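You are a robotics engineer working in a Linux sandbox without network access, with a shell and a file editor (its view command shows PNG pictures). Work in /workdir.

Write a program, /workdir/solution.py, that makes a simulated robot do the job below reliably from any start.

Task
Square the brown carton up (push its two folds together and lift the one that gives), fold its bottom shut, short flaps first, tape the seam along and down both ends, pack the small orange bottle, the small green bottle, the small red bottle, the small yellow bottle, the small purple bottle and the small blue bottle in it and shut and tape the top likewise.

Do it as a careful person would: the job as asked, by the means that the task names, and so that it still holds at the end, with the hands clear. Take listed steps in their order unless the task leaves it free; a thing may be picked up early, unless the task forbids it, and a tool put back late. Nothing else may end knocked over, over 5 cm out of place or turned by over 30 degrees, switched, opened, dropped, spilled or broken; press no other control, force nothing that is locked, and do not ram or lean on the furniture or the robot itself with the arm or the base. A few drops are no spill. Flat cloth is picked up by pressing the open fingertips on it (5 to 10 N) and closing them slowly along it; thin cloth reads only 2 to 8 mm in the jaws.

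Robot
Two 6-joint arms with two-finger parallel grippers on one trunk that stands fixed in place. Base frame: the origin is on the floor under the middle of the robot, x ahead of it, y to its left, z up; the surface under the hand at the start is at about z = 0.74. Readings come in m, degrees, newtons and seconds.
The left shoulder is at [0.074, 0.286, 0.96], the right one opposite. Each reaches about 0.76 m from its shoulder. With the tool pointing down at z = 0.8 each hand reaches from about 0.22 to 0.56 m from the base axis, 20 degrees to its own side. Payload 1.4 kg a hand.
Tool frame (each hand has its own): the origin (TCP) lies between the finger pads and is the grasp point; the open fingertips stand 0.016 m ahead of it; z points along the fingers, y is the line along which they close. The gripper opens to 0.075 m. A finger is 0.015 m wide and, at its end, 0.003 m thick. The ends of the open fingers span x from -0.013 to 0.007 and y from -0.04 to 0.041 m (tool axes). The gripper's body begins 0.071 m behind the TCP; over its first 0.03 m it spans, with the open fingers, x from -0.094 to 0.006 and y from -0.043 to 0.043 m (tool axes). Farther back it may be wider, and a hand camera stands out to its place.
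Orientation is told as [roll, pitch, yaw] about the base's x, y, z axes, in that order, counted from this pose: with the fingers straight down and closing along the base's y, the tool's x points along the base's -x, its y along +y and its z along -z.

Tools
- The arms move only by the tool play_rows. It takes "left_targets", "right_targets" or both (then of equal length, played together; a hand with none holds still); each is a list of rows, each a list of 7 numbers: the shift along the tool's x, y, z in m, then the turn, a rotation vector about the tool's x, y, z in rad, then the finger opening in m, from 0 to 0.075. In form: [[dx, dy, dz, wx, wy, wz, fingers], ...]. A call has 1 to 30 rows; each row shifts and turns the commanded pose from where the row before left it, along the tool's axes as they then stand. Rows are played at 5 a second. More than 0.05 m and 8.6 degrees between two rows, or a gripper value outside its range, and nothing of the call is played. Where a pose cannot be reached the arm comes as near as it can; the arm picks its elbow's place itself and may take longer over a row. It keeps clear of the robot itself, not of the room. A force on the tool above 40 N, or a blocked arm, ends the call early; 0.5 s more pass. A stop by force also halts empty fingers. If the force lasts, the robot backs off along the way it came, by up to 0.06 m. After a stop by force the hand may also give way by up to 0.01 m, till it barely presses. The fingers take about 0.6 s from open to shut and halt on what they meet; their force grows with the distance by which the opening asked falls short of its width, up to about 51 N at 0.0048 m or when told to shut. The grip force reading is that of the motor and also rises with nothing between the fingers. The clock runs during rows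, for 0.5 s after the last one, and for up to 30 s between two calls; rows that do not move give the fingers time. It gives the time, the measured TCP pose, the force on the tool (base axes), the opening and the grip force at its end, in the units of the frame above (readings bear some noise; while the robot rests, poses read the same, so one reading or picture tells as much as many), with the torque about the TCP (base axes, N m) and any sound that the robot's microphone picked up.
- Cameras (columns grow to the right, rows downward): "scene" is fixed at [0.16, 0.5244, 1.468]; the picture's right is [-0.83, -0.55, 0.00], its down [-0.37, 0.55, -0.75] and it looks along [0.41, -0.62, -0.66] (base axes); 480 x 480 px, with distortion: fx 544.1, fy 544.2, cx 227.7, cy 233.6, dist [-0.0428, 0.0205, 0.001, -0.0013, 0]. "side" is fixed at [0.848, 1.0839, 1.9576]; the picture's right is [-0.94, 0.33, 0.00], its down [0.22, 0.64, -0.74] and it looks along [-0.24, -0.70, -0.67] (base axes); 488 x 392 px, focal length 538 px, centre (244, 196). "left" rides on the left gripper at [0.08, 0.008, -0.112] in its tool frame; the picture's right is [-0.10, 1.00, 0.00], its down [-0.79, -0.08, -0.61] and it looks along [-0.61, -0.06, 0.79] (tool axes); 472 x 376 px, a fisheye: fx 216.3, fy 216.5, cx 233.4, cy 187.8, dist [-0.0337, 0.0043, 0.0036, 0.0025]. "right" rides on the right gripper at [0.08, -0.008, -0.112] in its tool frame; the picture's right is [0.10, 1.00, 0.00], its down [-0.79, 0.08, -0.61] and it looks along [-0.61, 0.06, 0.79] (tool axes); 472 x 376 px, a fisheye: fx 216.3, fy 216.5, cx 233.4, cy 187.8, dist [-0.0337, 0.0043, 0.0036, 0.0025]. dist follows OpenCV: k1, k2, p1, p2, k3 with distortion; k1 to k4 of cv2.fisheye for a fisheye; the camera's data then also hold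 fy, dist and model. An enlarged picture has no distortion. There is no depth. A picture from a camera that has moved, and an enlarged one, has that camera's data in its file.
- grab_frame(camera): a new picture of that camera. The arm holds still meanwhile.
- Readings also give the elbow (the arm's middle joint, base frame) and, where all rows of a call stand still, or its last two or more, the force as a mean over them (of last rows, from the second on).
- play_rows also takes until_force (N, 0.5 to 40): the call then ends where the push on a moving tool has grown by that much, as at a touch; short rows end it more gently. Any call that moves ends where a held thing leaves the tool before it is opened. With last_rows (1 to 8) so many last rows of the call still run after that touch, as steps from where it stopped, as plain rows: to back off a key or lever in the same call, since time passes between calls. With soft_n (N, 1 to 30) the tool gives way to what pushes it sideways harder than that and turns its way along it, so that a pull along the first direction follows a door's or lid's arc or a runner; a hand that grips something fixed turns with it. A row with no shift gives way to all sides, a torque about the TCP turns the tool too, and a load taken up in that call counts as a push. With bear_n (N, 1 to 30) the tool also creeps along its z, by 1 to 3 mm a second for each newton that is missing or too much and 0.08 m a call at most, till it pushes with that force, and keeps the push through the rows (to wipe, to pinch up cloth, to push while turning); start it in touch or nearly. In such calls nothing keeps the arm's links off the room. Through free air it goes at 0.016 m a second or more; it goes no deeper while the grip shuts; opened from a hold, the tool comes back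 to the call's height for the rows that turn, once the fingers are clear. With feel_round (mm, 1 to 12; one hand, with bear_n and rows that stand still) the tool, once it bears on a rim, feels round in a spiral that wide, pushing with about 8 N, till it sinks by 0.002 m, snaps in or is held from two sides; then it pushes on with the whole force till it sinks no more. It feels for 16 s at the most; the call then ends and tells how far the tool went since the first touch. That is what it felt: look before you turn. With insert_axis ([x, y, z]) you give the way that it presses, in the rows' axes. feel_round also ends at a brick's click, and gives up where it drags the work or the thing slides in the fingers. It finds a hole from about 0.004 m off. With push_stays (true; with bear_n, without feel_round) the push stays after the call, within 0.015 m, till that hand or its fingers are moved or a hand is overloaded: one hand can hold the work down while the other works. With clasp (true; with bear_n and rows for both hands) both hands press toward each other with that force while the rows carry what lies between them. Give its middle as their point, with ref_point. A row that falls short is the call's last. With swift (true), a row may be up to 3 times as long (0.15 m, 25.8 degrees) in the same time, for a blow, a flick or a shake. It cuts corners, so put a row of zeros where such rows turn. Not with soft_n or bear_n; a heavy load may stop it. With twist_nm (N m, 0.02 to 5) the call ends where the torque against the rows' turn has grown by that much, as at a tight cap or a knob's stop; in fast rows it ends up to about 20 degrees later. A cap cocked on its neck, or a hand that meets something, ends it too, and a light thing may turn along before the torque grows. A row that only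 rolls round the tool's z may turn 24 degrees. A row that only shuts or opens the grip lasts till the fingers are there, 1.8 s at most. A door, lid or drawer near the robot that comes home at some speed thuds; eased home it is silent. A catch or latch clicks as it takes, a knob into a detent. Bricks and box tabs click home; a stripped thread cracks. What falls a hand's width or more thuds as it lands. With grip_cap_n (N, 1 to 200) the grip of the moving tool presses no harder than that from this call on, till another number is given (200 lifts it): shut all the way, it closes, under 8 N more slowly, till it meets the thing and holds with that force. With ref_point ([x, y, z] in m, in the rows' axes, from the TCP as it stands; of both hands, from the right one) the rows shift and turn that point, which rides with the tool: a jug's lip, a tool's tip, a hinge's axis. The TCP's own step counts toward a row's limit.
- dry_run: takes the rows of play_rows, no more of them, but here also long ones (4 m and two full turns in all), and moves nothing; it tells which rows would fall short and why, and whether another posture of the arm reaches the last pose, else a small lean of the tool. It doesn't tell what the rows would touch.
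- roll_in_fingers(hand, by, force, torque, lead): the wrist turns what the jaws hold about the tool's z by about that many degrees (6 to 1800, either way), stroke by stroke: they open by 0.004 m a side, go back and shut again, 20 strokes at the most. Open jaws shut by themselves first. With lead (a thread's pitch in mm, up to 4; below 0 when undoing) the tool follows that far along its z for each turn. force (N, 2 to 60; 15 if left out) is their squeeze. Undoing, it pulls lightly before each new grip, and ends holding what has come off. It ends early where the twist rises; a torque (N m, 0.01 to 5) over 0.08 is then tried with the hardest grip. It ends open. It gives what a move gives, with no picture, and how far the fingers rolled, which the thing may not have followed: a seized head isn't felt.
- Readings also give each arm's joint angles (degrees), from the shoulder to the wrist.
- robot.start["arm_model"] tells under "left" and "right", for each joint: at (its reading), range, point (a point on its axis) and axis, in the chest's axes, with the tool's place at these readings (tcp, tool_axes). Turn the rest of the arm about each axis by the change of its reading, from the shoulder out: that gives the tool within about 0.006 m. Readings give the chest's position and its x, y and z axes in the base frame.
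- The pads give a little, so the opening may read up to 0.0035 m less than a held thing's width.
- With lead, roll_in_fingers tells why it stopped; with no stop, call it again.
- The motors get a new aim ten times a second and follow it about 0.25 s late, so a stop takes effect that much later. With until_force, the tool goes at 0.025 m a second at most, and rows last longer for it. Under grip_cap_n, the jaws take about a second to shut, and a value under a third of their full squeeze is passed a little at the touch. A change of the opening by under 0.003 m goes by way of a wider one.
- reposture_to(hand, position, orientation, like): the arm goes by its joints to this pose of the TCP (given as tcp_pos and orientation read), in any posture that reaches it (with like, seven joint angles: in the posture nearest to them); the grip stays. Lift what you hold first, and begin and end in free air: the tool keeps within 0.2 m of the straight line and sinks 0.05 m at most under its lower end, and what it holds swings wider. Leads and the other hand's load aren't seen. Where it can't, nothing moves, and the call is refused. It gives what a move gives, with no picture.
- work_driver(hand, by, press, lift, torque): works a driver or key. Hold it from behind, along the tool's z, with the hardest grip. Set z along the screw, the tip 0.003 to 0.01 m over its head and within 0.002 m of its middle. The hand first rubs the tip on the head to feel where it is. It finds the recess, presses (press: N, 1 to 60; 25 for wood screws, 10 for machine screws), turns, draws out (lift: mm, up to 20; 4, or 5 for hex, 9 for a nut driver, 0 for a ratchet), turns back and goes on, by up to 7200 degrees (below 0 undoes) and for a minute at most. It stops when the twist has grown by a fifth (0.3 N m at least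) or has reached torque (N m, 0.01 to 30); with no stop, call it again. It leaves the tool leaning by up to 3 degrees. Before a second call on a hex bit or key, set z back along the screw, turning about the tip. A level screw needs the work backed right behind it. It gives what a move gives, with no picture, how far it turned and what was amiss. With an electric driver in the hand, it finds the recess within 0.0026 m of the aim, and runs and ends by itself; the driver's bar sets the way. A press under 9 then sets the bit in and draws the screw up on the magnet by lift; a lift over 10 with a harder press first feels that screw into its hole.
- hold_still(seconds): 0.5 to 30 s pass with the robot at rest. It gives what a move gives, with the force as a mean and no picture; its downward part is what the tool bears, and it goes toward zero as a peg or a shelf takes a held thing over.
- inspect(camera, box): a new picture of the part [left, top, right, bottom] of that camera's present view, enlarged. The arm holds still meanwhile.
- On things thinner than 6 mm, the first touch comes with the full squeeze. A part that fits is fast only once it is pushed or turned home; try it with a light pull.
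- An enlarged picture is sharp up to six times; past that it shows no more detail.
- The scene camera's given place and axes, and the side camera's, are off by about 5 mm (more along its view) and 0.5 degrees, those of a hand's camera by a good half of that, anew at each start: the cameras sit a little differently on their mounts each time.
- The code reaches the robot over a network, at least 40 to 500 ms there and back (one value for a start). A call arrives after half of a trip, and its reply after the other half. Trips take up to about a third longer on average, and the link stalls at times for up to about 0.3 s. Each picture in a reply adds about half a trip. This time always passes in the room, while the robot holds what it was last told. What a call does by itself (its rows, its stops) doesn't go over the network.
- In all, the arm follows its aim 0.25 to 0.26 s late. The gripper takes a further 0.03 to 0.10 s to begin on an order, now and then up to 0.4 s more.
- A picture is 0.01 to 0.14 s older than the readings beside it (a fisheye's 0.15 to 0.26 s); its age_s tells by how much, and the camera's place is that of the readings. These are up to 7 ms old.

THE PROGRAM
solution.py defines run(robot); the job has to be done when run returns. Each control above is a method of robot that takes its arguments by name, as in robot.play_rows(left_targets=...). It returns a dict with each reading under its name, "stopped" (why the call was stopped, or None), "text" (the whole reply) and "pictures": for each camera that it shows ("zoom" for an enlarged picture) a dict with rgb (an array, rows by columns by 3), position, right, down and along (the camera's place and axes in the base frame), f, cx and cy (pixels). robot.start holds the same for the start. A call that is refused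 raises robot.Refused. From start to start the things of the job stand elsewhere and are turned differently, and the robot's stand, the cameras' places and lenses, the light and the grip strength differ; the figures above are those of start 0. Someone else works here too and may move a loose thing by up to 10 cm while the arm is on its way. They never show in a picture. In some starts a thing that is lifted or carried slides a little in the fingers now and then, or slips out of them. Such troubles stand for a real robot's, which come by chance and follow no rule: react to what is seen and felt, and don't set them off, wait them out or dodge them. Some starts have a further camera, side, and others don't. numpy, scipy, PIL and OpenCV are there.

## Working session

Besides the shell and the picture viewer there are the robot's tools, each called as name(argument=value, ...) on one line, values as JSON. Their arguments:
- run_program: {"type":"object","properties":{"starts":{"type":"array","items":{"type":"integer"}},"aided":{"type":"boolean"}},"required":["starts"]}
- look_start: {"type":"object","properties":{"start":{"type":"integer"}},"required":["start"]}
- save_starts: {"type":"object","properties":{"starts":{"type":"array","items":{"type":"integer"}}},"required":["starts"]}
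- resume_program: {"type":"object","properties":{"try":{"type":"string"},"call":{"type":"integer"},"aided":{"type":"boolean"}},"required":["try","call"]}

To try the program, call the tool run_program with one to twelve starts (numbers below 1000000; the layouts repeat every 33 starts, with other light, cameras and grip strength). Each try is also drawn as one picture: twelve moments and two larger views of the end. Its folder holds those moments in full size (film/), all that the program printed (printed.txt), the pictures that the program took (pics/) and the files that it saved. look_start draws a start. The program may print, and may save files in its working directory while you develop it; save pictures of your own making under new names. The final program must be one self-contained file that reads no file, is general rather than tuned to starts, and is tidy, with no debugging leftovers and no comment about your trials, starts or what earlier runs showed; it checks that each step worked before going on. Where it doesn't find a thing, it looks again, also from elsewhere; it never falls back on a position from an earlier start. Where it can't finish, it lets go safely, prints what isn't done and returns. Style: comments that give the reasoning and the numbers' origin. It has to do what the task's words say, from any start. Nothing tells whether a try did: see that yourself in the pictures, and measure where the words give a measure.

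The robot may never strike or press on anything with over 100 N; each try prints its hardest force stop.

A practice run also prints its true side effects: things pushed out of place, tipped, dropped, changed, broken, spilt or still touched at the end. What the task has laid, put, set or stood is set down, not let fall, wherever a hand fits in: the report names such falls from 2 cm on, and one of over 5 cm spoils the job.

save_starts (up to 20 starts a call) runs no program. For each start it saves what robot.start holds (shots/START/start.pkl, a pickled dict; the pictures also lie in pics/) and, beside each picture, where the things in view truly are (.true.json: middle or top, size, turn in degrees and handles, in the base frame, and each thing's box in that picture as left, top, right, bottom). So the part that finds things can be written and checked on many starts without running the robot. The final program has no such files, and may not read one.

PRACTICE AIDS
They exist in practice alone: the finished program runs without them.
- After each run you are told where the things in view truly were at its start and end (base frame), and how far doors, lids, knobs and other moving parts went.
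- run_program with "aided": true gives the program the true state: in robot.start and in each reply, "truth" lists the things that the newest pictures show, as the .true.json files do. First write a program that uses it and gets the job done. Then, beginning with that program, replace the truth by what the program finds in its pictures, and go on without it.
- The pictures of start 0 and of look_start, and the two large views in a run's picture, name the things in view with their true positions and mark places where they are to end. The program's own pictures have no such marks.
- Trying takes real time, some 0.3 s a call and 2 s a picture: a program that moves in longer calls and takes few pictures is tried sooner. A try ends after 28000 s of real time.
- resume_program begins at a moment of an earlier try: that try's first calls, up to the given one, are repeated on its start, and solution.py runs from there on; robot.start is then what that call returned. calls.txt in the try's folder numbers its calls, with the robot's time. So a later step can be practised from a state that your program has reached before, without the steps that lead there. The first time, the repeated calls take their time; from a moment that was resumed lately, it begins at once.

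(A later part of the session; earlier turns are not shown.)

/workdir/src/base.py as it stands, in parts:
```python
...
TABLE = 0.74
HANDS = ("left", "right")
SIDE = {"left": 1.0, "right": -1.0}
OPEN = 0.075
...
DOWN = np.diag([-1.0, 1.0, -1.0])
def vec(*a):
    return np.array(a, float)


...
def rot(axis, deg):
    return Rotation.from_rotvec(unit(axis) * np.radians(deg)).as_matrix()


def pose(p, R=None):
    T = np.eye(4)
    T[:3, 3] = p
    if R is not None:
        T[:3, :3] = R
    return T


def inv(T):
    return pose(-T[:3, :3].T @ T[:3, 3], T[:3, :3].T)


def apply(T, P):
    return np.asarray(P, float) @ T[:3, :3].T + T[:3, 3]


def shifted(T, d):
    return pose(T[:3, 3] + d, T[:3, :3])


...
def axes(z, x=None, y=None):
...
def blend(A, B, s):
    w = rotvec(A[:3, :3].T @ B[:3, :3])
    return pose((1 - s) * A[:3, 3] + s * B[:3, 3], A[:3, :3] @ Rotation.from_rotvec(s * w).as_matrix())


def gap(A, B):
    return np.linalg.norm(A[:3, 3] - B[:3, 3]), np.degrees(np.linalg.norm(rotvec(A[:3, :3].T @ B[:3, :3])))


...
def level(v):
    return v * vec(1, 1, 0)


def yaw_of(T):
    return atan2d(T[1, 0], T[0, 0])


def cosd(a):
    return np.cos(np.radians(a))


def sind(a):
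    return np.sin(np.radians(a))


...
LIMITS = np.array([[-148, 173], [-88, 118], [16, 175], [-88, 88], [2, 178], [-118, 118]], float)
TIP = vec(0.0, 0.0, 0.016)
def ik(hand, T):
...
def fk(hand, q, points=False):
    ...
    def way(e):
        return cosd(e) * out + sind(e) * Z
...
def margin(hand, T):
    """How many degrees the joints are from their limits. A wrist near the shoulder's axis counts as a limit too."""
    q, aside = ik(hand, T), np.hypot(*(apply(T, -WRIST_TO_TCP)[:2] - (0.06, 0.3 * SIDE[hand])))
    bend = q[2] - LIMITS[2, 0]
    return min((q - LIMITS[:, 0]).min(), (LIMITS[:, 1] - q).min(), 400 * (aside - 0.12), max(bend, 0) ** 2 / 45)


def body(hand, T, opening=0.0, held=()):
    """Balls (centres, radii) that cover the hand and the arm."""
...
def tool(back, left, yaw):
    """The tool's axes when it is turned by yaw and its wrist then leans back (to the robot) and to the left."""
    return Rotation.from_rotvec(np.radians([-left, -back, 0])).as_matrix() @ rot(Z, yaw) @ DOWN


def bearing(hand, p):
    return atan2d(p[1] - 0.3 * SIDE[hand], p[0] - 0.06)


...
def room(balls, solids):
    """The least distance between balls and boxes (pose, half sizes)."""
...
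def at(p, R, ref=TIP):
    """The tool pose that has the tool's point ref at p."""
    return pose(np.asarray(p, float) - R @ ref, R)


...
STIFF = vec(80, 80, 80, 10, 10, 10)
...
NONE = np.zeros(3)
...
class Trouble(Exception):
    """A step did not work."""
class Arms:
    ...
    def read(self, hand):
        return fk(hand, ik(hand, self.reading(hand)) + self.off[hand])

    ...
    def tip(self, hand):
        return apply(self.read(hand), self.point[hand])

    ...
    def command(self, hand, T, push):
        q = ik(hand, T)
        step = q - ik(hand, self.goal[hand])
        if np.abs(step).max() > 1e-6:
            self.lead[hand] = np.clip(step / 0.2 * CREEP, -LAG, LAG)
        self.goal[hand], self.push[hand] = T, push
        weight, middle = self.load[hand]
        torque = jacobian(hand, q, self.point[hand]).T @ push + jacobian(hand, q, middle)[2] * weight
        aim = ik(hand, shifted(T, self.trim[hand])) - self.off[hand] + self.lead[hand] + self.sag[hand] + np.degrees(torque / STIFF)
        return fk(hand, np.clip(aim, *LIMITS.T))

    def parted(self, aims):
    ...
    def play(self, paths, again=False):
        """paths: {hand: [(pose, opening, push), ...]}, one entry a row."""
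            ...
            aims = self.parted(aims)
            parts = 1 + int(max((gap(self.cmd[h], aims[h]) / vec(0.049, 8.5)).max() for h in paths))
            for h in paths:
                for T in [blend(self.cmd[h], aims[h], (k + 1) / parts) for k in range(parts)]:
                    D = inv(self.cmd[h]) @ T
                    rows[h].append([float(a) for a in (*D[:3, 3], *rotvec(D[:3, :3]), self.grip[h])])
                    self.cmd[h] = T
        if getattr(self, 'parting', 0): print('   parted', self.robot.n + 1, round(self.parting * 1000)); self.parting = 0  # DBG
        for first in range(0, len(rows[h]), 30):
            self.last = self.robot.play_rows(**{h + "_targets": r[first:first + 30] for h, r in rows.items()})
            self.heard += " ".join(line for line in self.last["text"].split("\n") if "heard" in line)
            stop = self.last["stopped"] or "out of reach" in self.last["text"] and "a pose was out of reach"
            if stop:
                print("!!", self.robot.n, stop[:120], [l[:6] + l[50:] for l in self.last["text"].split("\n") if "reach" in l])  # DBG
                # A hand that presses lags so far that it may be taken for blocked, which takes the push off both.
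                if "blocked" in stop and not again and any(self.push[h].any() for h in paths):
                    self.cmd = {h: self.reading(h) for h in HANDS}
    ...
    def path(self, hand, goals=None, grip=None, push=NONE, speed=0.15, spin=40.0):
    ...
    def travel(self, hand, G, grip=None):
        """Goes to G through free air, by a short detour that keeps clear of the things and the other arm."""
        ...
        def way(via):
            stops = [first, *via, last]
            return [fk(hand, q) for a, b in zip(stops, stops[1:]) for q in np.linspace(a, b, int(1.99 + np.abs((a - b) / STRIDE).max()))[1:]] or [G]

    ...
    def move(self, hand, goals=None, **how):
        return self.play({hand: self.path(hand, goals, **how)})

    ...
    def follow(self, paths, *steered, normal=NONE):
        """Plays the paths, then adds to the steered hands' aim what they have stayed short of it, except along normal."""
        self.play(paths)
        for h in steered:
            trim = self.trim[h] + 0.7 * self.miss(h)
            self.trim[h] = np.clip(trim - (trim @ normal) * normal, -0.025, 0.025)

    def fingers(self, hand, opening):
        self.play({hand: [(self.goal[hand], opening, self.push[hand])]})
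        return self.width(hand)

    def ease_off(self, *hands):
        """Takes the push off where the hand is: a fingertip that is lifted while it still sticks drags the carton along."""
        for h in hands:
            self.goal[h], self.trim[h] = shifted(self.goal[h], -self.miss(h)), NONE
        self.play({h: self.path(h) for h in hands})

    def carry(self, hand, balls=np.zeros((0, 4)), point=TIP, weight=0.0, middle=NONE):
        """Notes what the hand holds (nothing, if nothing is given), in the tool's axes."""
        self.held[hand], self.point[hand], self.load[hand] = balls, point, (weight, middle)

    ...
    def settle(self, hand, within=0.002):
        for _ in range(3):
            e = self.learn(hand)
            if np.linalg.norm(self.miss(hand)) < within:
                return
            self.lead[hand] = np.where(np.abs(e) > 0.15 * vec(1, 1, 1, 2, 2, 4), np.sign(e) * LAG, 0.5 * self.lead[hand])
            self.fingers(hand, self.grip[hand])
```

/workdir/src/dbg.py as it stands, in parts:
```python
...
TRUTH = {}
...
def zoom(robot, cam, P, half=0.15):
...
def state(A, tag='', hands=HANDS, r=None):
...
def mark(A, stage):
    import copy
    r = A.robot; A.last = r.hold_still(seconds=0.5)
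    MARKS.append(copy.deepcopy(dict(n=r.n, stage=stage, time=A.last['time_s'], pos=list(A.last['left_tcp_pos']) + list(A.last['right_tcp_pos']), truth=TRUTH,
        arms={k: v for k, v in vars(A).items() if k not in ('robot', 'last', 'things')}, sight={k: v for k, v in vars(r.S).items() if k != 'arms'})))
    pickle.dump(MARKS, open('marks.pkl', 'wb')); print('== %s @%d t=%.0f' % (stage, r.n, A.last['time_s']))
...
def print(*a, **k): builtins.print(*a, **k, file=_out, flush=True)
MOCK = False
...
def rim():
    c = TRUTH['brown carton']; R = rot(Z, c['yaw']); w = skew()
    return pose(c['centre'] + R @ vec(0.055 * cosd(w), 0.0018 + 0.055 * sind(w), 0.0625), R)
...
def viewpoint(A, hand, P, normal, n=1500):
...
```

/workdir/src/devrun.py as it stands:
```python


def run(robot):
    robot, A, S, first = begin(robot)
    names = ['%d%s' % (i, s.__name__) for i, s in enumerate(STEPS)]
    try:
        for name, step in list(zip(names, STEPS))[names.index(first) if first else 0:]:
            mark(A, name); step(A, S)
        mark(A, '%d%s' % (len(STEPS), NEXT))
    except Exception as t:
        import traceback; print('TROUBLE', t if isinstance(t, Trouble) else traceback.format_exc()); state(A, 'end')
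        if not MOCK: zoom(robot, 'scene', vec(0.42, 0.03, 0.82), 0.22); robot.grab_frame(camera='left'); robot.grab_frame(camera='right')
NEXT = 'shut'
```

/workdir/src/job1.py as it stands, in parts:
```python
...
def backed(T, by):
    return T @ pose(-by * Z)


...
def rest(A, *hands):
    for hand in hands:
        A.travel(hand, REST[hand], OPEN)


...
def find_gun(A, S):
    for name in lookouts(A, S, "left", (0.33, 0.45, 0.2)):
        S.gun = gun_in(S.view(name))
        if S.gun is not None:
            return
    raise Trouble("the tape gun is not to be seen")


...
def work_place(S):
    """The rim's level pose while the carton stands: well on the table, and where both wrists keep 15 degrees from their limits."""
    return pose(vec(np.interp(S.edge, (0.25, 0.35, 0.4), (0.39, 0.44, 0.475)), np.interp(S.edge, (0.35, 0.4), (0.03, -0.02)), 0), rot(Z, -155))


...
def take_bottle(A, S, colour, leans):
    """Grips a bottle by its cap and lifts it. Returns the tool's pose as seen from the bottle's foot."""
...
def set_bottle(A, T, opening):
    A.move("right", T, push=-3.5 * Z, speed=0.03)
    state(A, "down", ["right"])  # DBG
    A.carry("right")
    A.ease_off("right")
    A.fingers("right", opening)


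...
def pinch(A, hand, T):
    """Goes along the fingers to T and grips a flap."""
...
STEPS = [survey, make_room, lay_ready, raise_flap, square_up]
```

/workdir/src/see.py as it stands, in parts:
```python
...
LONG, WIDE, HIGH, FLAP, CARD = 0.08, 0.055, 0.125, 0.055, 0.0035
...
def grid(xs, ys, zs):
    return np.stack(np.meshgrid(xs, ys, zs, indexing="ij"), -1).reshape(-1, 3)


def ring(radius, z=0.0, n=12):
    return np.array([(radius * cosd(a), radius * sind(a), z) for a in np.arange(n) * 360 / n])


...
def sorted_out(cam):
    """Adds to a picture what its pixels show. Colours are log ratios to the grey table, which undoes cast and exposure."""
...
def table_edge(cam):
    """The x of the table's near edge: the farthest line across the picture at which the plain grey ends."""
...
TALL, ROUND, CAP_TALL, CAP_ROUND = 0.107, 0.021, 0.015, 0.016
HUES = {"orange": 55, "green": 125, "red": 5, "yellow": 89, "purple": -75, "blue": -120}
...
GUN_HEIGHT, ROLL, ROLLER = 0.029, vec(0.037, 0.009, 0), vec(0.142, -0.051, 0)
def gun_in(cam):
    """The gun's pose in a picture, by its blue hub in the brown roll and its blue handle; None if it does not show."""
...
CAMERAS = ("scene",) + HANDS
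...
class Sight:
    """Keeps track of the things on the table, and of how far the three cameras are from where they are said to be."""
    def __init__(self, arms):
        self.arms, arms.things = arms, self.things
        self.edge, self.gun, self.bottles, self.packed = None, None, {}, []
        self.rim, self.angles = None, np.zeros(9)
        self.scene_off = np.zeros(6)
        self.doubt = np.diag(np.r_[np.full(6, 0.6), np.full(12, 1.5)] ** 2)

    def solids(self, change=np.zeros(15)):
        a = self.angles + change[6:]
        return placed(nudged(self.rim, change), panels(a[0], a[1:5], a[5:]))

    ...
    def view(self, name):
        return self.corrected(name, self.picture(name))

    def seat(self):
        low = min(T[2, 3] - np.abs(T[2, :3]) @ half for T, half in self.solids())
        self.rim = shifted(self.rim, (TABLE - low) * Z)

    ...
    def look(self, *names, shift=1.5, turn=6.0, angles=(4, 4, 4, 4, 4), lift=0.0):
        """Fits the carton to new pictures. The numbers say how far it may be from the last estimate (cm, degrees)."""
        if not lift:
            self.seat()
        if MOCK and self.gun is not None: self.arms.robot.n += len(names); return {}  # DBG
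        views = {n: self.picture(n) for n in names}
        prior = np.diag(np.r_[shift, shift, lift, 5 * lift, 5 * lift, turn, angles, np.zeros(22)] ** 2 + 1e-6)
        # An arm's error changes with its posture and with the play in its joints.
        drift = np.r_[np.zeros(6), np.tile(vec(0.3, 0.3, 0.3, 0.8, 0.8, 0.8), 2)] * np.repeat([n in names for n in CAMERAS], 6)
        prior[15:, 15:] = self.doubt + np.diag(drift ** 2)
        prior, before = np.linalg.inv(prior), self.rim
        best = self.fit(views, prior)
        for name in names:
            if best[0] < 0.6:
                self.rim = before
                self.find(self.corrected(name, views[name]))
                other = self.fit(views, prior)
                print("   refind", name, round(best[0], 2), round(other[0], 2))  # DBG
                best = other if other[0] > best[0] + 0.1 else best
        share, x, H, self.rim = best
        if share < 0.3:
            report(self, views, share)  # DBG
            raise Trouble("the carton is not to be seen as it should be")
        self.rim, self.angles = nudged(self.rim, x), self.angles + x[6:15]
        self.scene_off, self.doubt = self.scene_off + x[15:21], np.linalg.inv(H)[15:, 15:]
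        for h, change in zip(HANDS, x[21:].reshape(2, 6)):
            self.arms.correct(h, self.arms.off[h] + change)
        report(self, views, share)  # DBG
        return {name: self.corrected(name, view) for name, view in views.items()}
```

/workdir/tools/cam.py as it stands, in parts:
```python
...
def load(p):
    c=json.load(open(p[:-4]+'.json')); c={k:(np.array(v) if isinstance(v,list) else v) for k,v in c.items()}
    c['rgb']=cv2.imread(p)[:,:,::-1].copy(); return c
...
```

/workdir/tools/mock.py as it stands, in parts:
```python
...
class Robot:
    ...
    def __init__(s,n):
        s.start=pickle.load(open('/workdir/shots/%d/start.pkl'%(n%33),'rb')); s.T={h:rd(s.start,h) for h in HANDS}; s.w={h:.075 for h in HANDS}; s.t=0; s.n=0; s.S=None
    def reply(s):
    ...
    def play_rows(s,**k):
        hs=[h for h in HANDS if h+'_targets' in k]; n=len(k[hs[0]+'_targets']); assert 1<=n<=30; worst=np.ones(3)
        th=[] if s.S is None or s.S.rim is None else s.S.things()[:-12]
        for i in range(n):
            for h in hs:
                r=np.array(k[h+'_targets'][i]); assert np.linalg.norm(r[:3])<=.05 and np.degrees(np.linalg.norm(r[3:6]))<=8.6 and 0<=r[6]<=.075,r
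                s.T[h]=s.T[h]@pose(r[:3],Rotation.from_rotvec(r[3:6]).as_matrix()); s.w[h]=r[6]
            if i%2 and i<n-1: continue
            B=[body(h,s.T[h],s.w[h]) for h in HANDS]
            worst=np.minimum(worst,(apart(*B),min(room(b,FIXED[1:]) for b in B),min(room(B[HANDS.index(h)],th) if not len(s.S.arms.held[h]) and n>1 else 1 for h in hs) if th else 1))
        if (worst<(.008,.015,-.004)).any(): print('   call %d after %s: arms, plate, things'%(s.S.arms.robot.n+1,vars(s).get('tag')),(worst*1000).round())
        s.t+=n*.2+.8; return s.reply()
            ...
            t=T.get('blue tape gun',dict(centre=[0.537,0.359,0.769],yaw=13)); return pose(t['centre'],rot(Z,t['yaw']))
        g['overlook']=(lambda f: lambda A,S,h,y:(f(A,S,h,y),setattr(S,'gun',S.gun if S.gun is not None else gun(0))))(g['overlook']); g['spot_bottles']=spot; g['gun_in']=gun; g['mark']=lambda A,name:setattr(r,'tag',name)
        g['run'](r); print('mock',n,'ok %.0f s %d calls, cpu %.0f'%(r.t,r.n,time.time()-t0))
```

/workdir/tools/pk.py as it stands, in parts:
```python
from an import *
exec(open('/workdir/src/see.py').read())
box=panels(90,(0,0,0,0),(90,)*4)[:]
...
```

```bash
cd /workdir; cat > src/job2.py <<'E'


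# The gun as balls, and the two grips on its handle. Only the second leaves the wrist room for the whole stroke.
GUN_BALLS = np.array([(*p, 0.031) for p in ROLL + ring(0.027, n=6)] + [(0.1, -0.025, 0, 0.028)] +
                     [(0.138, -0.045, z, 0.016) for z in (-0.014, 0.014)] + [(x, -0.018, 0, 0.017) for x in (-0.05, -0.08, -0.11, -0.14)])
CARRY_GRIP = at(vec(-0.052, -0.018, -0.018), rot(Y, -25) @ DOWN)
WORK_GRIP = at(vec(-0.047, -0.018, -0.018), rot(Z, 180) @ DOWN)
GUN_WEIGHT = 4.3


def gun_stand(S):
    """Where the gun lies ready: at the table's edge, turned so far that the wrist gets round to the working grip."""
    p = vec(max(S.edge + 0.035, 0.27), min(0.27, S.gun_home[1, 3] - 0.045), TABLE + GUN_HEIGHT)
    return at(p, rot(Z, bearing("left", p) + 72), level(WORK_GRIP[:3, 3]))


def take_gun(A, S, grip):
    for _ in range(5):
        guess = S.gun
        A.travel("left", backed(guess @ grip, 0.09), 0.06)
        S.gun = gun_in(S.view("left"))
        if S.gun is None:
            S.gun = guess
            find_gun(A, S)
        elif (gap(S.gun, guess) < vec(0.025, 12)).all():
            T = S.gun @ grip
            print("   gun", (S.gun[:3, 3] - TRUTH["blue tape gun"]["centre"]).round(3), round(yaw_of(S.gun) - TRUTH["blue tape gun"]["yaw"])) if not MOCK else 0  # DBG
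            A.move("left", backed(T, 0.045), speed=0.08)
            A.settle("left")
            A.move("left", T, speed=0.06)
            A.settle("left")
            if 0.019 < A.fingers("left", 0) < 0.026 or MOCK:
                lay, S.gun = S.gun, None
                A.carry("left", np.c_[apply(inv(grip), GUN_BALLS[:, :3]), GUN_BALLS[:, 3]], weight=GUN_WEIGHT, middle=apply(inv(grip), 0.02 * X))
                A.move("left", shifted(T, 0.03 * Z), speed=0.06)
                state(A, "lifted", ["left"])  # DBG
                return lay
            A.fingers("left", 0.06)
    raise Trouble("the tape gun could not be gripped")


def put_gun(A, S, G, grip):
    A.point["left"] = TIP
    A.travel("left", shifted(G @ grip, 0.025 * Z))
    A.settle("left", 0.003)
    A.move("left", G @ grip, push=-GUN_WEIGHT * Z, speed=0.03)
    A.carry("left")
    A.push["left"] = NONE
    A.ease_off("left")
    A.fingers("left", 0.06)
    state(A, "put", ["left"])  # DBG
    S.gun = G
    A.move("left", backed(G @ grip, 0.07), speed=0.08)


def ready_gun(A, S):
    S.gun_home = take_gun(A, S, CARRY_GRIP)
    put_gun(A, S, gun_stand(S), CARRY_GRIP)


def return_gun(A, S):
    take_gun(A, S, CARRY_GRIP)
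    put_gun(A, S, S.gun_home, CARRY_GRIP)
    rest(A, *HANDS)


# The upper flaps of the standing carton, by their place in Sight.angles, and the way that each one's wall faces.
NEAR, FAR, RIGHT, LEFT = 1, 2, 3, 4
OUT = {NEAR: X, FAR: -X, RIGHT: Y, LEFT: -Y}


def facing(flap, angle):
    return OUT[flap] * cosd(angle) + Z * sind(angle)


def flap_point(flap, angle, along, depth, off):
    """A point at off over a flap's outer face, seen from the rim."""
    hinge = LONG * OUT[flap] - CARD * Z + along * Y if flap < RIGHT else WIDE * OUT[flap] + along * X
    return hinge + depth * facing(flap, angle + 90) + (CARD + off) * facing(flap, angle)


class Fold:
    """A fingertip's work on one flap. lean gives the tool's axes, seen from the rim, for each angle of the flap."""

    def __init__(self, S, hand, flap, along, depth, lean, finger=0.0):
        self.S, self.A, self.hand, self.other = S, S.arms, hand, HANDS[hand == "left"]
        self.flap, self.along, self.depth, self.lean, self.finger = flap, along, depth, lean, finger
        self.opening = min(2 * abs(finger), OPEN)

    def place(self, angle, off=0.0):
        R = self.lean(angle)
        corner = vec(-0.005 * np.tanh(4 * facing(self.flap, angle) @ R[:, 0]), self.finger, 0)
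        return self.S.rim @ at(flap_point(self.flap, angle, self.along, self.depth, off), R, TIP + corner)

    def force(self, angle):
        """A crease yields at 0.19 N m (short flap) or 0.27 N m (long flap), after 14 degrees of spring."""
        moment = (0.19 if self.flap < RIGHT else 0.27) * np.clip(0.3 + (angle - self.S.angles[self.flap]) / 20, 0, 1)
        return -moment / self.depth * self.S.rim[:3, :3] @ facing(self.flap, angle)

    def come(self, *cameras):
        self.A.travel(self.hand, self.place(self.S.angles[self.flap], 0.035), self.opening)
        self.S.look(self.hand, *cameras, shift=1, turn=4)

    def bend(self, end, weight, brace):
        """Bends the flap to end. The other hand bears down with weight, and meets the share brace of the sideways push."""
        A, start, stay = self.A, self.S.angles[self.flap], self.A.goal[self.other]
        A.move(self.hand, [self.place(start, off) for off in (0.016, 0.006)], speed=0.06)
        A.settle(self.hand)
        state(A, "ready %d" % self.flap)  # DBG
        A.play({self.hand: A.path(self.hand, self.place(start), push=self.force(start)),
                self.other: A.path(self.other, push=-weight * Z - brace * level(self.force(start)))})
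        for angles in np.linspace(start, end + 0.1 * (end - start), 21)[1:].clip(max=end).reshape(4, -1):
            A.follow({self.hand: [(self.place(a), self.opening, self.force(a)) for a in angles],
                      self.other: [(stay, A.grip[self.other], -weight * Z - brace * level(self.force(a))) for a in angles]}, *HANDS)
            state(A, "fold %.0f" % angles[-1])  # DBG
        if not MOCK: zoom(A.robot, "scene", self.S.rim[:3, 3], 0.16)  # DBG
        self.S.angles[self.flap] = min(end, 90)
        A.trim = {hand: NONE for hand in HANDS}
        folded(self.S, self.flap, end)  # DBG


def from_left(lean):
    """The tool's axes, seen from the rim, when it leans to the left with its camera on that side."""
    return rot(X, lean) @ axes(-Z, x=-Y)


def fold_short(A, S):
    """Folds the short flaps in, and leaves one finger of the left hand standing on each."""
    def anchor():
        return S.rim @ at(flap_point(FAR, S.angles[FAR], 0.008, 0.02, -CARD / 2), from_left(28))

    # A crease takes ten times the force that slides the carton, so the left hand holds the far end meanwhile.
    A.travel("left", backed(anchor(), 0.08), 0.06)
    S.look("scene", "left")
    pinch(A, "left", anchor())
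    near = Fold(S, "right", NEAR, 0.026, 0.038, lambda a: rot(Z, 160) @ tool(58 - a / 8, a / 20 - 22, 108), -0.0385)
    near.come("scene")
    near.bend(92, 0, 1)
    A.fingers("left", OPEN)
    far = Fold(S, "left", FAR, -0.005, 0.043, lambda a: from_left(28), 0.0375)
    A.move("left", far.place(S.angles[FAR], 0.018), speed=0.08)
    S.look("left", shift=0.7, turn=4)
    far.bend(93, 5, 0.8)


def fold_long(A, S):
    """Folds the long flaps over the short ones, and leaves one finger of the right hand standing on each."""
    back = S.rim[:3, 0]
    A.both(None, [shifted(A.goal["right"], d) for d in (0.01 * Z + 0.008 * back, 0.025 * Z + 0.07 * back)], (-7 * Z, NONE))
    # A fingertip grips only within 38 degrees of a face's normal, so it comes upright as its flap goes down.
    right = Fold(S, "right", RIGHT, 0.0, 0.04, lambda a: rot(Z, 160) @ tool(0, np.interp(a, (20, 90), (-54, -36)), -40))
    right.come()
    right.bend(45, 7, 0.9)
    # From here on the long flap keeps the short ones down.
    A.both(None, None, (-6 * Z, -6 * Z - 1.5 * S.rim[:3, 1]))
    A.move("left", backed(A.goal["left"], 0.09), speed=0.08)
    A.play({"right": [(right.place(a), 0, -6 * Z - 2 * cosd(a) * S.rim[:3, 1]) for a in range(50, 91, 8)]})
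    A.move("right", push=-12 * Z)
    state(A, "right down")  # DBG
    S.angles[RIGHT] = 90
    left = Fold(S, "left", LEFT, 0.04, 0.042, lambda a: rot(Y, a / 5) @ from_left(np.interp(a, (20, 90), (55, 36))))
    left.come()
    left.bend(90, 12, 0.6)
    # The right hand lets its flap rise and takes it down again with open fingers, so that the second one lands on the left flap.
    A.move("right", push=-5 * Z)
    A.move("right", [right.place(70), right.place(45), shifted(right.place(35), 0.03 * Z)], speed=0.05)
    S.angles[RIGHT] = 50
    both = Fold(S, "right", RIGHT, -0.06, 0.036, lambda a: rot(Z, 235) @ rot(Y, -32) @ DOWN, -0.037)
    both.come()
    both.bend(90, 8, 0.6)
    A.both(None, None, (-3 * Z, -13 * Z))
    A.move("left", shifted(A.goal["left"], 0.04 * Z), speed=0.04)
    state(A, "held")  # DBG


def tape(A, S):
    """Rolls one strip up the near end, along the seam and down the far end, while the right hand holds the carton down."""
    take_gun(A, S, WORK_GRIP)
    A.point["left"] = apply(inv(WORK_GRIP), ROLLER)
    S.look("scene", "right", shift=0.7, turn=4, angles=(1, 0, 0, 3, 3))
    seam = S.rim @ pose(NONE, rot(Z, 180))
    ahead, end = seam[:3, 0], LONG + CARD + 0.012

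    def gun(s, z, lean, y=0.0):
        return seam @ at(vec(s, y, z), rot(Y, lean) @ np.column_stack([-Z, -X, Y]), ROLLER) @ WORK_GRIP

    def where(tag):  # DBG
        state(A, "%s %s" % (tag, apply(inv(seam), A.tip("left")).round(3)), ["left"])  # DBG

    A.travel("left", gun(-end - 0.03, -0.06, -15))
    A.move("left", gun(-end - 0.01, -0.06, -15), speed=0.05)
    A.settle("left")
    A.both(gun(-end, -0.06, -15), None, (5.5 * ahead, -13 * Z - 3 * ahead), speed=0.02)
    where("wall")  # DBG
    if not MOCK: zoom(A.robot, "scene", apply(seam, -0.08 * X), 0.13)  # DBG
    for z in (-0.035, -0.01):
        A.follow({"left": A.path("left", gun(-end, z, -15), push=5.5 * ahead + Z, speed=0.025)}, "left", normal=ahead)
        where("up")  # DBG
    A.both(gun(-end, 0.018, -12), None, (2.5 * ahead + Z, -13 * Z), speed=0.025)
    where("edge")  # DBG
    A.move("left", gun(-0.07, 0.022, -8), push=ahead, speed=0.03)
    A.trim["left"] *= vec(1, 1, 0)
    A.move("left", gun(-0.066, 0.016, -5), push=ahead - 8 * Z, speed=0.02)
    where("top")  # DBG
    A.follow({"left": A.path("left", gun(-0.05, 0.016, -5), push=2 * ahead - 9 * Z, speed=0.02)}, "left", normal=Z)
    where("top")  # DBG
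    if not MOCK: zoom(A.robot, "scene", apply(seam, -0.05 * X), 0.13)  # DBG
    # The roller and the tape now hold the flaps, and the right hand makes way.
    A.ease_off("right")
    A.move("right", backed(A.goal["right"], 0.04), speed=0.05)
    hold = seam @ at(vec(-0.02, -0.04, CARD), rot(Z, 70) @ rot(Y, -28) @ DOWN)
    A.travel("right", shifted(hold, 0.03 * Z - 0.08 * seam[:3, 1]), 0)
    for s, lean in ((-0.01, 5), (0.03, 15), (0.066, 52)):
        A.follow({"left": A.path("left", gun(s, 0.016, lean), push=2 * ahead - 8 * Z, speed=0.03, spin=15)}, "left", normal=Z)
        where("top")  # DBG
    A.travel("right", shifted(hold, 0.015 * Z))
    A.settle("right", 0.003)
    A.move("right", hold, push=-14 * Z, speed=0.03)
    A.move("left", [gun(0.085, 0.014, 52), gun(end + 0.006, 0.008, 52)], push=2 * ahead - 3 * Z, speed=0.03)
    where("over")  # DBG
    A.move("left", gun(end + 0.004, -0.012, 52), push=-2 * Z, speed=0.03)
    A.trim["left"] = NONE
    A.both(gun(end, -0.018, 52), None, (-6 * ahead - 2 * Z, -14 * Z + 3 * ahead), speed=0.02)
    where("far")  # DBG
    for z in (-0.045, -0.07, -0.09):
        A.follow({"left": A.path("left", gun(end, z, 54), push=-6 * ahead - 2 * Z, speed=0.03)}, "left", normal=ahead)
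        where("down")  # DBG
    # Drawn away from the wall with the gun tipped back, the tape runs over the blade.
    A.both(gun(end + 0.02, -0.09, 45), None, (NONE, -14 * Z), speed=0.03, spin=20)
    for s, lean in ((0.04, 30), (0.06, 15), (0.08, 0), (0.1, -15)):
        where("off")  # DBG
        if "snap" not in A.heard:
            A.move("left", gun(end + s, -0.095, lean), speed=0.03, spin=20)
    where("off")  # DBG
    A.heard = ""
    A.ease_off("right")
    A.move("right", backed(A.goal["right"], 0.05), speed=0.06)
    rest(A, "right")
    put_gun(A, S, gun_stand(S), WORK_GRIP)
    for e in (ahead, -ahead):  # DBG
        if not MOCK: A.travel("right", viewpoint(A, "right", S.rim[:3, 3] + 0.085 * e - 0.04 * Z, e), OPEN); S.view("right")  # DBG
    if not MOCK: rest(A, *HANDS); zoom(A.robot, "scene", S.rim[:3, 3], 0.13)  # DBG


def clasp(A, S, depth, end, roll=0.0, squeeze=4.5):
    """Takes the carton between the hands at depth under its rim, rolls it about that line, and brings it to the level pose end.

    The two fingertips of the open left hand turn it; the shut right hand is the bearing on the other side.
    """
    def middle():
        return pose(apply(S.rim, -depth * Z), axes(Z, y=-S.rim[:3, 1]))

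    def hands(M, s, off=0.0):
        wall = (WIDE + CARD + off) * Y
        return (M @ at(wall, rot(Y, roll * (s - 0.5)) @ rot(X, -54) @ axes(-Z, x=Y), TIP - 0.005 * X),
                M @ at(-wall, rot(Y, roll * (s - 0.5) / 3 - 38) @ rot(X, 54) @ axes(-Z, x=Y), TIP + 0.005 * X))

    for hand, T, opening in zip(HANDS, hands(middle(), 0, 0.04), (OPEN, 0)):
        A.travel(hand, T, opening)
    S.look(*CAMERAS, angles=(1, 2, 2, 2, 2))
    start = middle()
    A.both(*hands(start, 0, 0.012), speed=0.06)
    for hand in HANDS:
        A.settle(hand, 0.003)
    A.both(*hands(start, 0), np.outer((-1, 1), squeeze * start[:3, 1]), speed=0.02)
    state(A, "clasped")  # DBG
    grip, paths = inv(start) @ S.rim, {hand: [] for hand in HANDS}
    for s, lift in [(0, 0.004), (0, 0.008)] + [(s, 0.012) for s in np.linspace(0, 1, 21)] + [(1, 0.006), (1, 0), (1, -0.004)]:
        M = blend(start, shifted(end, start[2, 3] * Z), s)
        S.rim = M @ pose(NONE, rot(Y, roll * s)) @ grip
        S.seat()
        for hand, T in zip(HANDS, hands(shifted(middle(), lift * bool(roll) * Z), s)):
            paths[hand].append((T, A.grip[hand], -SIDE[hand] * squeeze * M[:3, 1]))
    for part in (slice(0, 9), slice(9, 16), slice(16, 23), slice(23, None)):
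        A.follow({hand: path[part] for hand, path in paths.items()}, *HANDS, normal=end[:3, 1])
        if not MOCK: zoom(A.robot, "scene", start[:3, 3], 0.16)  # DBG
        state(A, "rolled")  # DBG
    A.ease_off(*HANDS)
    A.both(*hands(middle(), 1, 0.03), speed=0.05)


def turn_over(A, S):
    """Stands the carton on its taped end, by two quarter turns: that is as far as the left wrist rolls."""
    S.rim, S.angles = S.rim @ pose(-HIGH * Z, rot(Y, 180)), np.r_[180 - S.angles[0], np.zeros(4), np.full(4, 90)]
    for depth in (0.056, 0.045):
        clasp(A, S, depth, work_place(S) @ pose(NONE, rot(Z, 180)), -90)
    rest(A, "left")
    S.look("scene", "right")


# Where the bottles' feet go, seen from the rim: 3 to 4 mm from the walls, and the corners first, which leaves the middle 13 mm a side.
SLOTS = [(-0.055, -0.031), (-0.055, 0.031), (0.055, -0.031), (0.055, 0.031), (0, -0.031), (0, 0.027)]


def stow(A, S, hold, slot):
    """Stands the held bottle in the carton. The hand only fits near the middle, so the bottle leans that way till it is let go."""
    def holding(foot, tilt, yaw):
        return S.rim @ pose(foot + (CARD - HIGH + ROUND * sind(np.hypot(*tilt))) * Z, rot(X, tilt[0]) @ rot(Y, tilt[1]) @ rot(Z, yaw - yaw_of(hold))) @ hold

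    def merit(foot, tilt, yaw):
        T = holding(foot, tilt, yaw)
        return min(room(body("right", shifted(T, 0.006 * Z), 0.036), walls), margin("right", shifted(T, 0.06 * Z)) / 1500) - 0.0005 * np.hypot(*tilt)

    foot, entry, walls = vec(*slot, 0), vec(0.3 * slot[0], 0.75 * slot[1], 0), S.solids()
    tilts = grid(np.arange(-10, 11, 2.5), np.arange(-10, 11, 2.5), 0)[:, :2]
    tilt, yaw = max(((t, yaw) for t in tilts for yaw in (0, -20, 20, -40, 40, 80)), key=lambda c: merit(foot, *c))
    first = max(tilts, key=lambda t: merit(entry, t, yaw))
    print("   stow", slot, tilt, yaw, first, round(merit(foot, tilt, yaw) * 1000))  # DBG
    # Over the flaps the arm reaches only with the bottle leaning toward it.
    A.travel("right", holding(entry + 0.2 * Z, (-6, 22), yaw))
    S.look("scene", "right", shift=1, turn=4, angles=(1, 2, 2, 2, 2))
    A.move("right", [holding(entry + 0.2 * Z, (-6, 22), yaw), holding(entry + 0.122 * Z, first / 2 + (0, 6), yaw)], speed=0.08)
    S.look("right", shift=0.5, turn=2, angles=(0, 1, 1, 1, 1))
    A.move("right", holding(entry + 0.118 * Z, first / 2 + (0, 6), yaw), speed=0.05)
    A.settle("right")
    for T in (holding(entry + 0.07 * Z, first, yaw), holding(entry + 0.012 * Z, first, yaw), holding(foot + 0.008 * Z, tilt, yaw)):
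        A.follow({"right": A.path("right", T, speed=0.05)}, "right")
        state(A, "in", ["right"])  # DBG
    set_bottle(A, holding(foot, tilt, yaw), 0.044)
    A.move("right", [shifted(A.goal["right"], 0.025 * Z), holding(entry + 0.11 * Z, (0, 6), yaw)], speed=0.06)
    S.view("right"); stowed(S)  # DBG


def pack(A, S):
    for colour, slot in zip(HUES, SLOTS):
        if colour not in S.packed:
            stow(A, S, take_bottle(A, S, colour, (12, 20, 28)), slot)
            S.packed.append(colour)


STEPS += [ready_gun, fold_short, fold_long, tape, turn_over, pack, fold_short, fold_long, tape, return_gun]
E
python3 - <<'E'
import re
p='/workdir/src/dbg.py'; s=open(p).read()
s+='''def folded(S, flap, end):
    if MOCK: return
    which = 'top' if S.packed else 'bottom'
    a = sorted(v['now'] for n, v in TRUTH.items() if which + ' flap' in n and (('left' in n or 'right' in n) == (flap < 3)))
    if 'truth' in S.arms.last and a[flap % 2] < end - 22: raise Trouble('TRUE flap %d at %s' % (flap, a))
def stowed(S):
    print('   packed', *['%s(%.0f %.0f %.0f; t%.0f)' % (n.split()[1][0], *apply(inv(S.rim), v['centre']) * 1000, v.get('tilt', 0)) for n, v in TRUTH.items() if 'bottle' in n and np.abs(apply(inv(S.rim), v['centre'])[:2]).max() < 0.08])
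'''
open(p,'w').write(s)
p='/workdir/src/see.py'; s=open(p).read()
s=s.replace("if MOCK and self.gun is not None:","if MOCK and self.rim is not None and (self.gun is not None or self.bottles or self.packed):")
s=s.replace("self.edge, self.gun, self.bottles, self.packed = None, None, {}, []","self.edge, self.gun, self.gun_home, self.bottles, self.packed = None, None, None, {}, []")
open(p,'w').write(s)
p='/workdir/src/devrun.py'; s=open(p).read()
s=s.replace("[names.index(first) if first else 0:]","[int(''.join(c for c in first if c.isdigit())) if first else 0:STOP]").replace("mark(A, '%d%s' % (len(STEPS), NEXT))","mark(A, '%dnext' % min(STOP, len(STEPS)))").replace("NEXT = 'shut'","STOP = 99")
open(p,'w').write(s)
p='/workdir/src/base.py'; s=open(p).read()
old='''        aim = ik(hand, shifted(T, self.trim[hand])) - self.off[hand] + self.lead[hand] + self.sag[hand] + np.degrees(torque / STIFF)
        return fk(hand, np.clip(aim, *LIMITS.T))
'''
new='''        aim, ahead = ik(hand, shifted(T, self.trim[hand])) - self.off[hand], self.lead[hand] + self.sag[hand] + np.degrees(torque / STIFF)
        # A tool that stays 20 degrees behind its command is taken for blocked.
        twist = gap(fk(hand, aim), fk(hand, aim + ahead))[1]
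        self.twist = max(getattr(self, "twist", 0), twist)  # DBG
        return fk(hand, np.clip(aim + ahead * 17 / max(twist, 17), *LIMITS.T))
'''
assert old in s; s=s.replace(old,new)
s=s.replace("        for first in range(0, len(rows[h]), 30):","        if self.twist > 17: print('   twist', self.robot.n + 1, round(self.twist)); self.twist = 0  # DBG\n        for first in range(0, len(rows[h]), 30):")
open(p,'w').write(s)
p='/workdir/src/job2.py'; s=open(p).read()
s=s.replace('A.trim["left"] *= vec(1, 1, 0)','A.trim["left"] = level(A.trim["left"])')
open(p,'w').write(s)
E
cat > tools/dev <<'E'
#!/bin/bash
# dev [STOP]: build the practice program
cd /workdir; sed -i "s/^STOP = .*/STOP = ${1:-99}/" src/devrun.py; tools/mk base.py see.py dbg.py job1.py job2.py devrun.py
E
chmod +x tools/dev; tools/dev; cd tools; (python3 mock.py 2 > /tmp/m2 2>&1 &  python3 mock.py 3 > /tmp/m3 2>&1; wait); cat /tmp/m2 /tmp/m3
```

```text
TROUBLE Traceback (most recent call last):
  File "solution.py", line 1581, in run
    mark(A, name); step(A, S)
                   ~~~~^^^^^^
  File "solution.py", line 969, in survey
    rest(A, *HANDS)
    ~~~~^^^^^^^^^^^
  File "solution.py", line 893, in rest
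    A.travel(hand, REST[hand], OPEN)
    ~~~~~~~~^^^^^^^^^^^^^^^^^^^^^^^^
  File "solution.py", line 417, in travel
    self.play({hand: rows if grip is None else self.eased(hand, rows) + [(G, grip, NONE)]})
    ~~~~~~~~~^^^^^^^^^^^^^^^^^^^^^^^^^^^^^^^^^^^^^^^^^^^^^^^^^^^^^^^^^^^^^^^^^^^^^^^^^^^^^^
  File "solution.py", line 342, in play
    self.last = self.robot.play_rows(**{h + "_targets": r[first:first + 30] for h, r in rows.items()})
                ~~~~~~~~~~~~~~~~~~~~^^^^^^^^^^^^^^^^^^^^^^^^^^^^^^^^^^^^^^^^^^^^^^^^^^^^^^^^^^^^^^^^^^
  File "solution.py", line 810, in call
    r = getattr(s.r, name)(**k); s.n += 1
  File "/workdir/tools/mock.py", line 23, in play_rows
    if (worst<(.008,.015,-.004)).any(): print('   call %d after %s: arms, plate, things'%(s.S.arms.robot.n+1,vars(s).get('tag')),(worst*1000).round())
                                                                                          ^^^^^^^^
AttributeError: 'NoneType' object has no attribute 'arms'

mock 2 ok 0 s 0 calls, cpu 2
   gun [0. 0. 0.] 0
   spot blue [ 0.347 -0.217  0.858] [ 0.357 -0.24   0.74 ] 0.019
   spot red [ 0.369 -0.151  0.858] [ 0.477 -0.225  0.74 ] 0.017
   spot orange [ 0.551 -0.157  0.858] [ 0.567 -0.195  0.74 ] 0.019
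   spot purple [0.64  0.005 0.86 ] [ 0.522 -0.345  0.74 ] 0.013
   parted 54 6
   parted 77 10
   parted 181 8
   parted 182 7
   parted 183 11
   parted 184 9
   parted 185 6
   parted 186 6
   parted 187 9
   parted 188 8
   twist 200 18
   parted 205 5
   call 235 after 9turn_over: arms, plate, things [206.  70.  -6.]
   call 243 after rolled: arms, plate, things [ 93.  38. -12.]
   call 244 after rolled: arms, plate, things [ 84.  33. -20.]
   call 245 after rolled: arms, plate, things [106.  29. -21.]
   call 246 after rolled: arms, plate, things [144.  21. -29.]
   call 249 after rolled: arms, plate, things [197.  87. -29.]
   call 257 after rolled: arms, plate, things [ 94.  38. -12.]
   call 258 after rolled: arms, plate, things [ 84.  33. -20.]
   call 259 after rolled: arms, plate, things [106.  29. -21.]
   call 260 after rolled: arms, plate, things [144.  21. -29.]
   stow (-0.055, -0.031) [-10.  10.] 80 [-7.5  2.5] 5
   packed
   stow (-0.055, 0.031) [ 2.5 10. ] 80 [0. 5.] 6
   packed
   stow (0.055, -0.031) [-7.5 -2.5] -20 [-5.  0.] 4
   packed
   stow (0.055, 0.031) [10.  -7.5] 20 [7.5 2.5] 4
   packed
   stow (0, -0.031) [-7.5  0. ] -20 [-5.  0.] 4
   packed
   stow (0, 0.027) [2.5 5. ] 80 [0. 5.] 11
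   packed
   parted 386 17
   parted 389 19
   parted 390 24
   parted 391 24
   call 392 after pinched: arms, plate, things [ 15.   2. 228.]
   call 395 after pinched: arms, plate, things [139.  14. 200.]
   parted 439 10
   parted 440 11
   parted 441 8
   parted 442 5
   parted 443 14
   parted 444 14
   twist 456 19
   parted 460 6
   parted 461 5
mock 3 ok 997 s 440 calls, cpu 100
```

```bash
cd /workdir; python3 - <<'E'
p='/workdir/tools/mock.py'; s=open(p).read()
s=s.replace("%(s.S.arms.robot.n+1,vars(s).get('tag'))","%(s.S.arms.robot.n+1 if s.S else 0,vars(s).get('tag'))")
s=s.replace("            B=[body(h,s.T[h],s.w[h]) for h in HANDS]\n","            B=[body(h,s.T[h],s.w[h]) for h in HANDS]; s.m[s.stage]=np.minimum(s.m.get(s.stage,99),[margin(h,s.T[h]) if n<14 else 99 for h in HANDS])\n")
s=s.replace("s.n=0; s.S=None","s.n=0; s.S=None; s.m={}; s.stage=''")
s=s.replace("g['mark']=lambda A,name:setattr(r,'tag',name)","g['mark']=lambda A,name:(setattr(r,'tag',name),setattr(r,'stage',name))")
s=s.replace("        g['run'](r);","""        pr=g['print']; g['print']=lambda *a:pr(*a,*([r.stage,r.tag] if a[0].strip() in ('parted','twist','limit','tight travel') else [])) if a[0].strip() not in ('packed','gun','spot') and not (a[0].strip()=='parted' and a[2]<7) else 0
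        if os.environ.get('SKIP'):
            def jump(A,S): S.rim,S.angles=shifted(g['work_place'](S),.92*Z),np.r_[90.,np.zeros(8)]; g['rest'](A,*HANDS)
            g['STEPS'][2:5]=[jump,lambda A,S:0,lambda A,S:0]
        g['run'](r); print(' '.join('%s(%d %d)'%(k[:5],*v) for k,v in r.m.items()));""")
open(p,'w').write(s)
p='/workdir/src/job2.py'; s=open(p).read()
s=s.replace("rot(Y, roll * (s - 0.5) / 3 - 38) @ rot(X, 54)","rot(Y, roll * (s - 0.5) / 5 - 26) @ rot(X, 50)")
s=s.replace("            S.packed.append(colour)\n","            S.packed.append(colour)\n    rest(A, \"right\")\n")
open(p,'w').write(s)
p='/workdir/src/job1.py'; s=open(p).read()
s=s.replace("np.interp(S.edge, (0.25, 0.35, 0.4), (0.39, 0.44, 0.475)), np.interp(S.edge, (0.35, 0.4), (0.03, -0.02))","np.interp(S.edge, (0.32, 0.4), (0.415, 0.475)), np.interp(S.edge, (0.32, 0.4), (0.02, -0.02))")
open(p,'w').write(s)
E
tools/dev; cd tools; python3 - <<'E'
from an import *
exec(open('/workdir/src/see.py').read())
print([(n,round(float(table_edge(sorted_out(pickle.load(open('/workdir/shots/%d/start.pkl'%n,'rb'))['pictures']['scene']))),2)) for n in range(33)])
E
cat > mm <<'E'
#!/bin/bash
# mm a b : two mocks side by side (SKIP=1 jumps over the squaring)
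cd /workdir/tools; for n in "$@"; do python3 mock.py $n > /tmp/m$n 2>&1 & done; wait; for n in "$@"; do cat /tmp/m$n; done
E
chmod +x mm; SKIP=1 ./mm 3 5
```

```text
[(0, 0.3), (1, 0.23), (2, 0.26), (3, 0.31), (4, 0.29), (5, 0.35), (6, 0.24), (7, 0.4), (8, 0.25), (9, 0.3), (10, 0.25), (11, 0.24), (12, 0.24), (13, 0.29), (14, 0.24), (15, 0.26), (16, 0.25), (17, 0.36), (18, 0.29), (19, 0.25), (20, 0.3), (21, 0.35), (22, 0.24), (23, 0.29), (24, 0.26), (25, 0.4), (26, 0.31), (27, 0.26), (28, 0.3), (29, 0.29), (30, 0.35), (31, 0.35), (32, 0.25)]
   parted 117 8 7fold_long fold 90
   parted 119 11 7fold_long ready 3
   parted 120 9 7fold_long fold 61
   parted 123 10 7fold_long fold 90
   parted 124 9 7fold_long fold 90
   twist 136 18 8tape lifted
   parted 141 7 8tape edge [-0.095  0.     0.018]
   call 171 after 9turn_over: arms, plate, things [205.  69.  -9.]
   call 182 after rolled: arms, plate, things [142.  20.  -7.]
   call 185 after rolled: arms, plate, things [202.  89.  -8.]
   call 196 after rolled: arms, plate, things [142.  20.  -7.]
   stow (-0.055, -0.031) [-10.  10.] 80 [-7.5  2.5] 5
   stow (-0.055, 0.031) [ 2.5 10. ] 80 [0. 5.] 6
   stow (0.055, -0.031) [-7.5 -2.5] -20 [-5.  0.] 4
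   stow (0.055, 0.031) [10.  -7.5] 20 [7.5 2.5] 4
   stow (0, -0.031) [-7.5  0. ] -20 [-5.  0.] 4
   stow (0, 0.027) [2.5 5. ] 80 [0. 5.] 12
   call 328 after pinched: arms, plate, things [155.   5. 233.]
   call 331 after pinched: arms, plate, things [127.  12. 210.]
   parted 375 11 12fold_long ready 3
   parted 376 12 12fold_long fold 61
   parted 377 9 12fold_long fold 72
   parted 379 13 12fold_long fold 90
   parted 380 15 12fold_long fold 90
   twist 392 19 13tape lifted
   parted 396 7 13tape edge [-0.096  0.     0.018]
0surv(24 12) 1make(40 30) 2jump(99 99) 5read(31 17) 6fold(19 17) 7fold(26 24) 8tape(18 13) 9turn(9 29) 10pac(21 11) 11fol(32 17) 12fol(33 23) 13tap(15 17) 14ret(21 17)
mock 3 ok 878 s 393 calls, cpu 94
   call 39 after down: arms, plate, things [464. 117.  -7.]
   parted 117 9 7fold_long fold 90
   parted 118 13 7fold_long ready 3
   parted 119 12 7fold_long ready 3
   parted 120 11 7fold_long fold 61
   parted 121 8 7fold_long fold 72
   parted 122 8 7fold_long fold 83
   parted 123 10 7fold_long fold 90
   parted 124 9 7fold_long fold 90
   twist 136 18 8tape lifted
   parted 141 12 8tape edge [-0.095  0.     0.018]
   call 171 after 9turn_over: arms, plate, things [205.  67. -15.]
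   call 182 after rolled: arms, plate, things [142.  33.  -8.]
   call 185 after rolled: arms, plate, things [198.  83.  -8.]
   call 196 after rolled: arms, plate, things [142.  33.  -8.]
   stow (-0.055, -0.031) [-7.5  7.5] -20 [-5.   2.5] 1
   stow (-0.055, 0.031) [ 2.5 10. ] 80 [0. 5.] 6
   stow (0.055, -0.031) [-10.   -7.5] -20 [-7.5  2.5] 4
   stow (0.055, 0.031) [ 7.5 -2.5] 20 [5. 0.] 4
   stow (0, -0.031) [-10.    2.5] 80 [-7.5  2.5] 9
   stow (0, 0.027) [5. 5.] 80 [2.5 5. ] 11
   parted 376 11 12fold_long ready 3
   parted 377 11 12fold_long fold 61
   parted 378 9 12fold_long fold 72
   parted 380 12 12fold_long fold 90
   parted 381 10 12fold_long fold 90
   twist 393 19 13tape lifted
   parted 397 12 13tape edge [-0.096  0.     0.018]
   parted 398 11 13tape edge [-0.096  0.     0.018]
0surv(23 12) 1make(39 15) 2jump(99 99) 5read(32 17) 6fold(14 17) 7fold(24 19) 8tape(17 10) 9turn(14 28) 10pac(21 8) 11fol(29 15) 12fol(36 21) 13tap(15 17) 14ret(21 17)
mock 5 ok 890 s 393 calls, cpu 96
```

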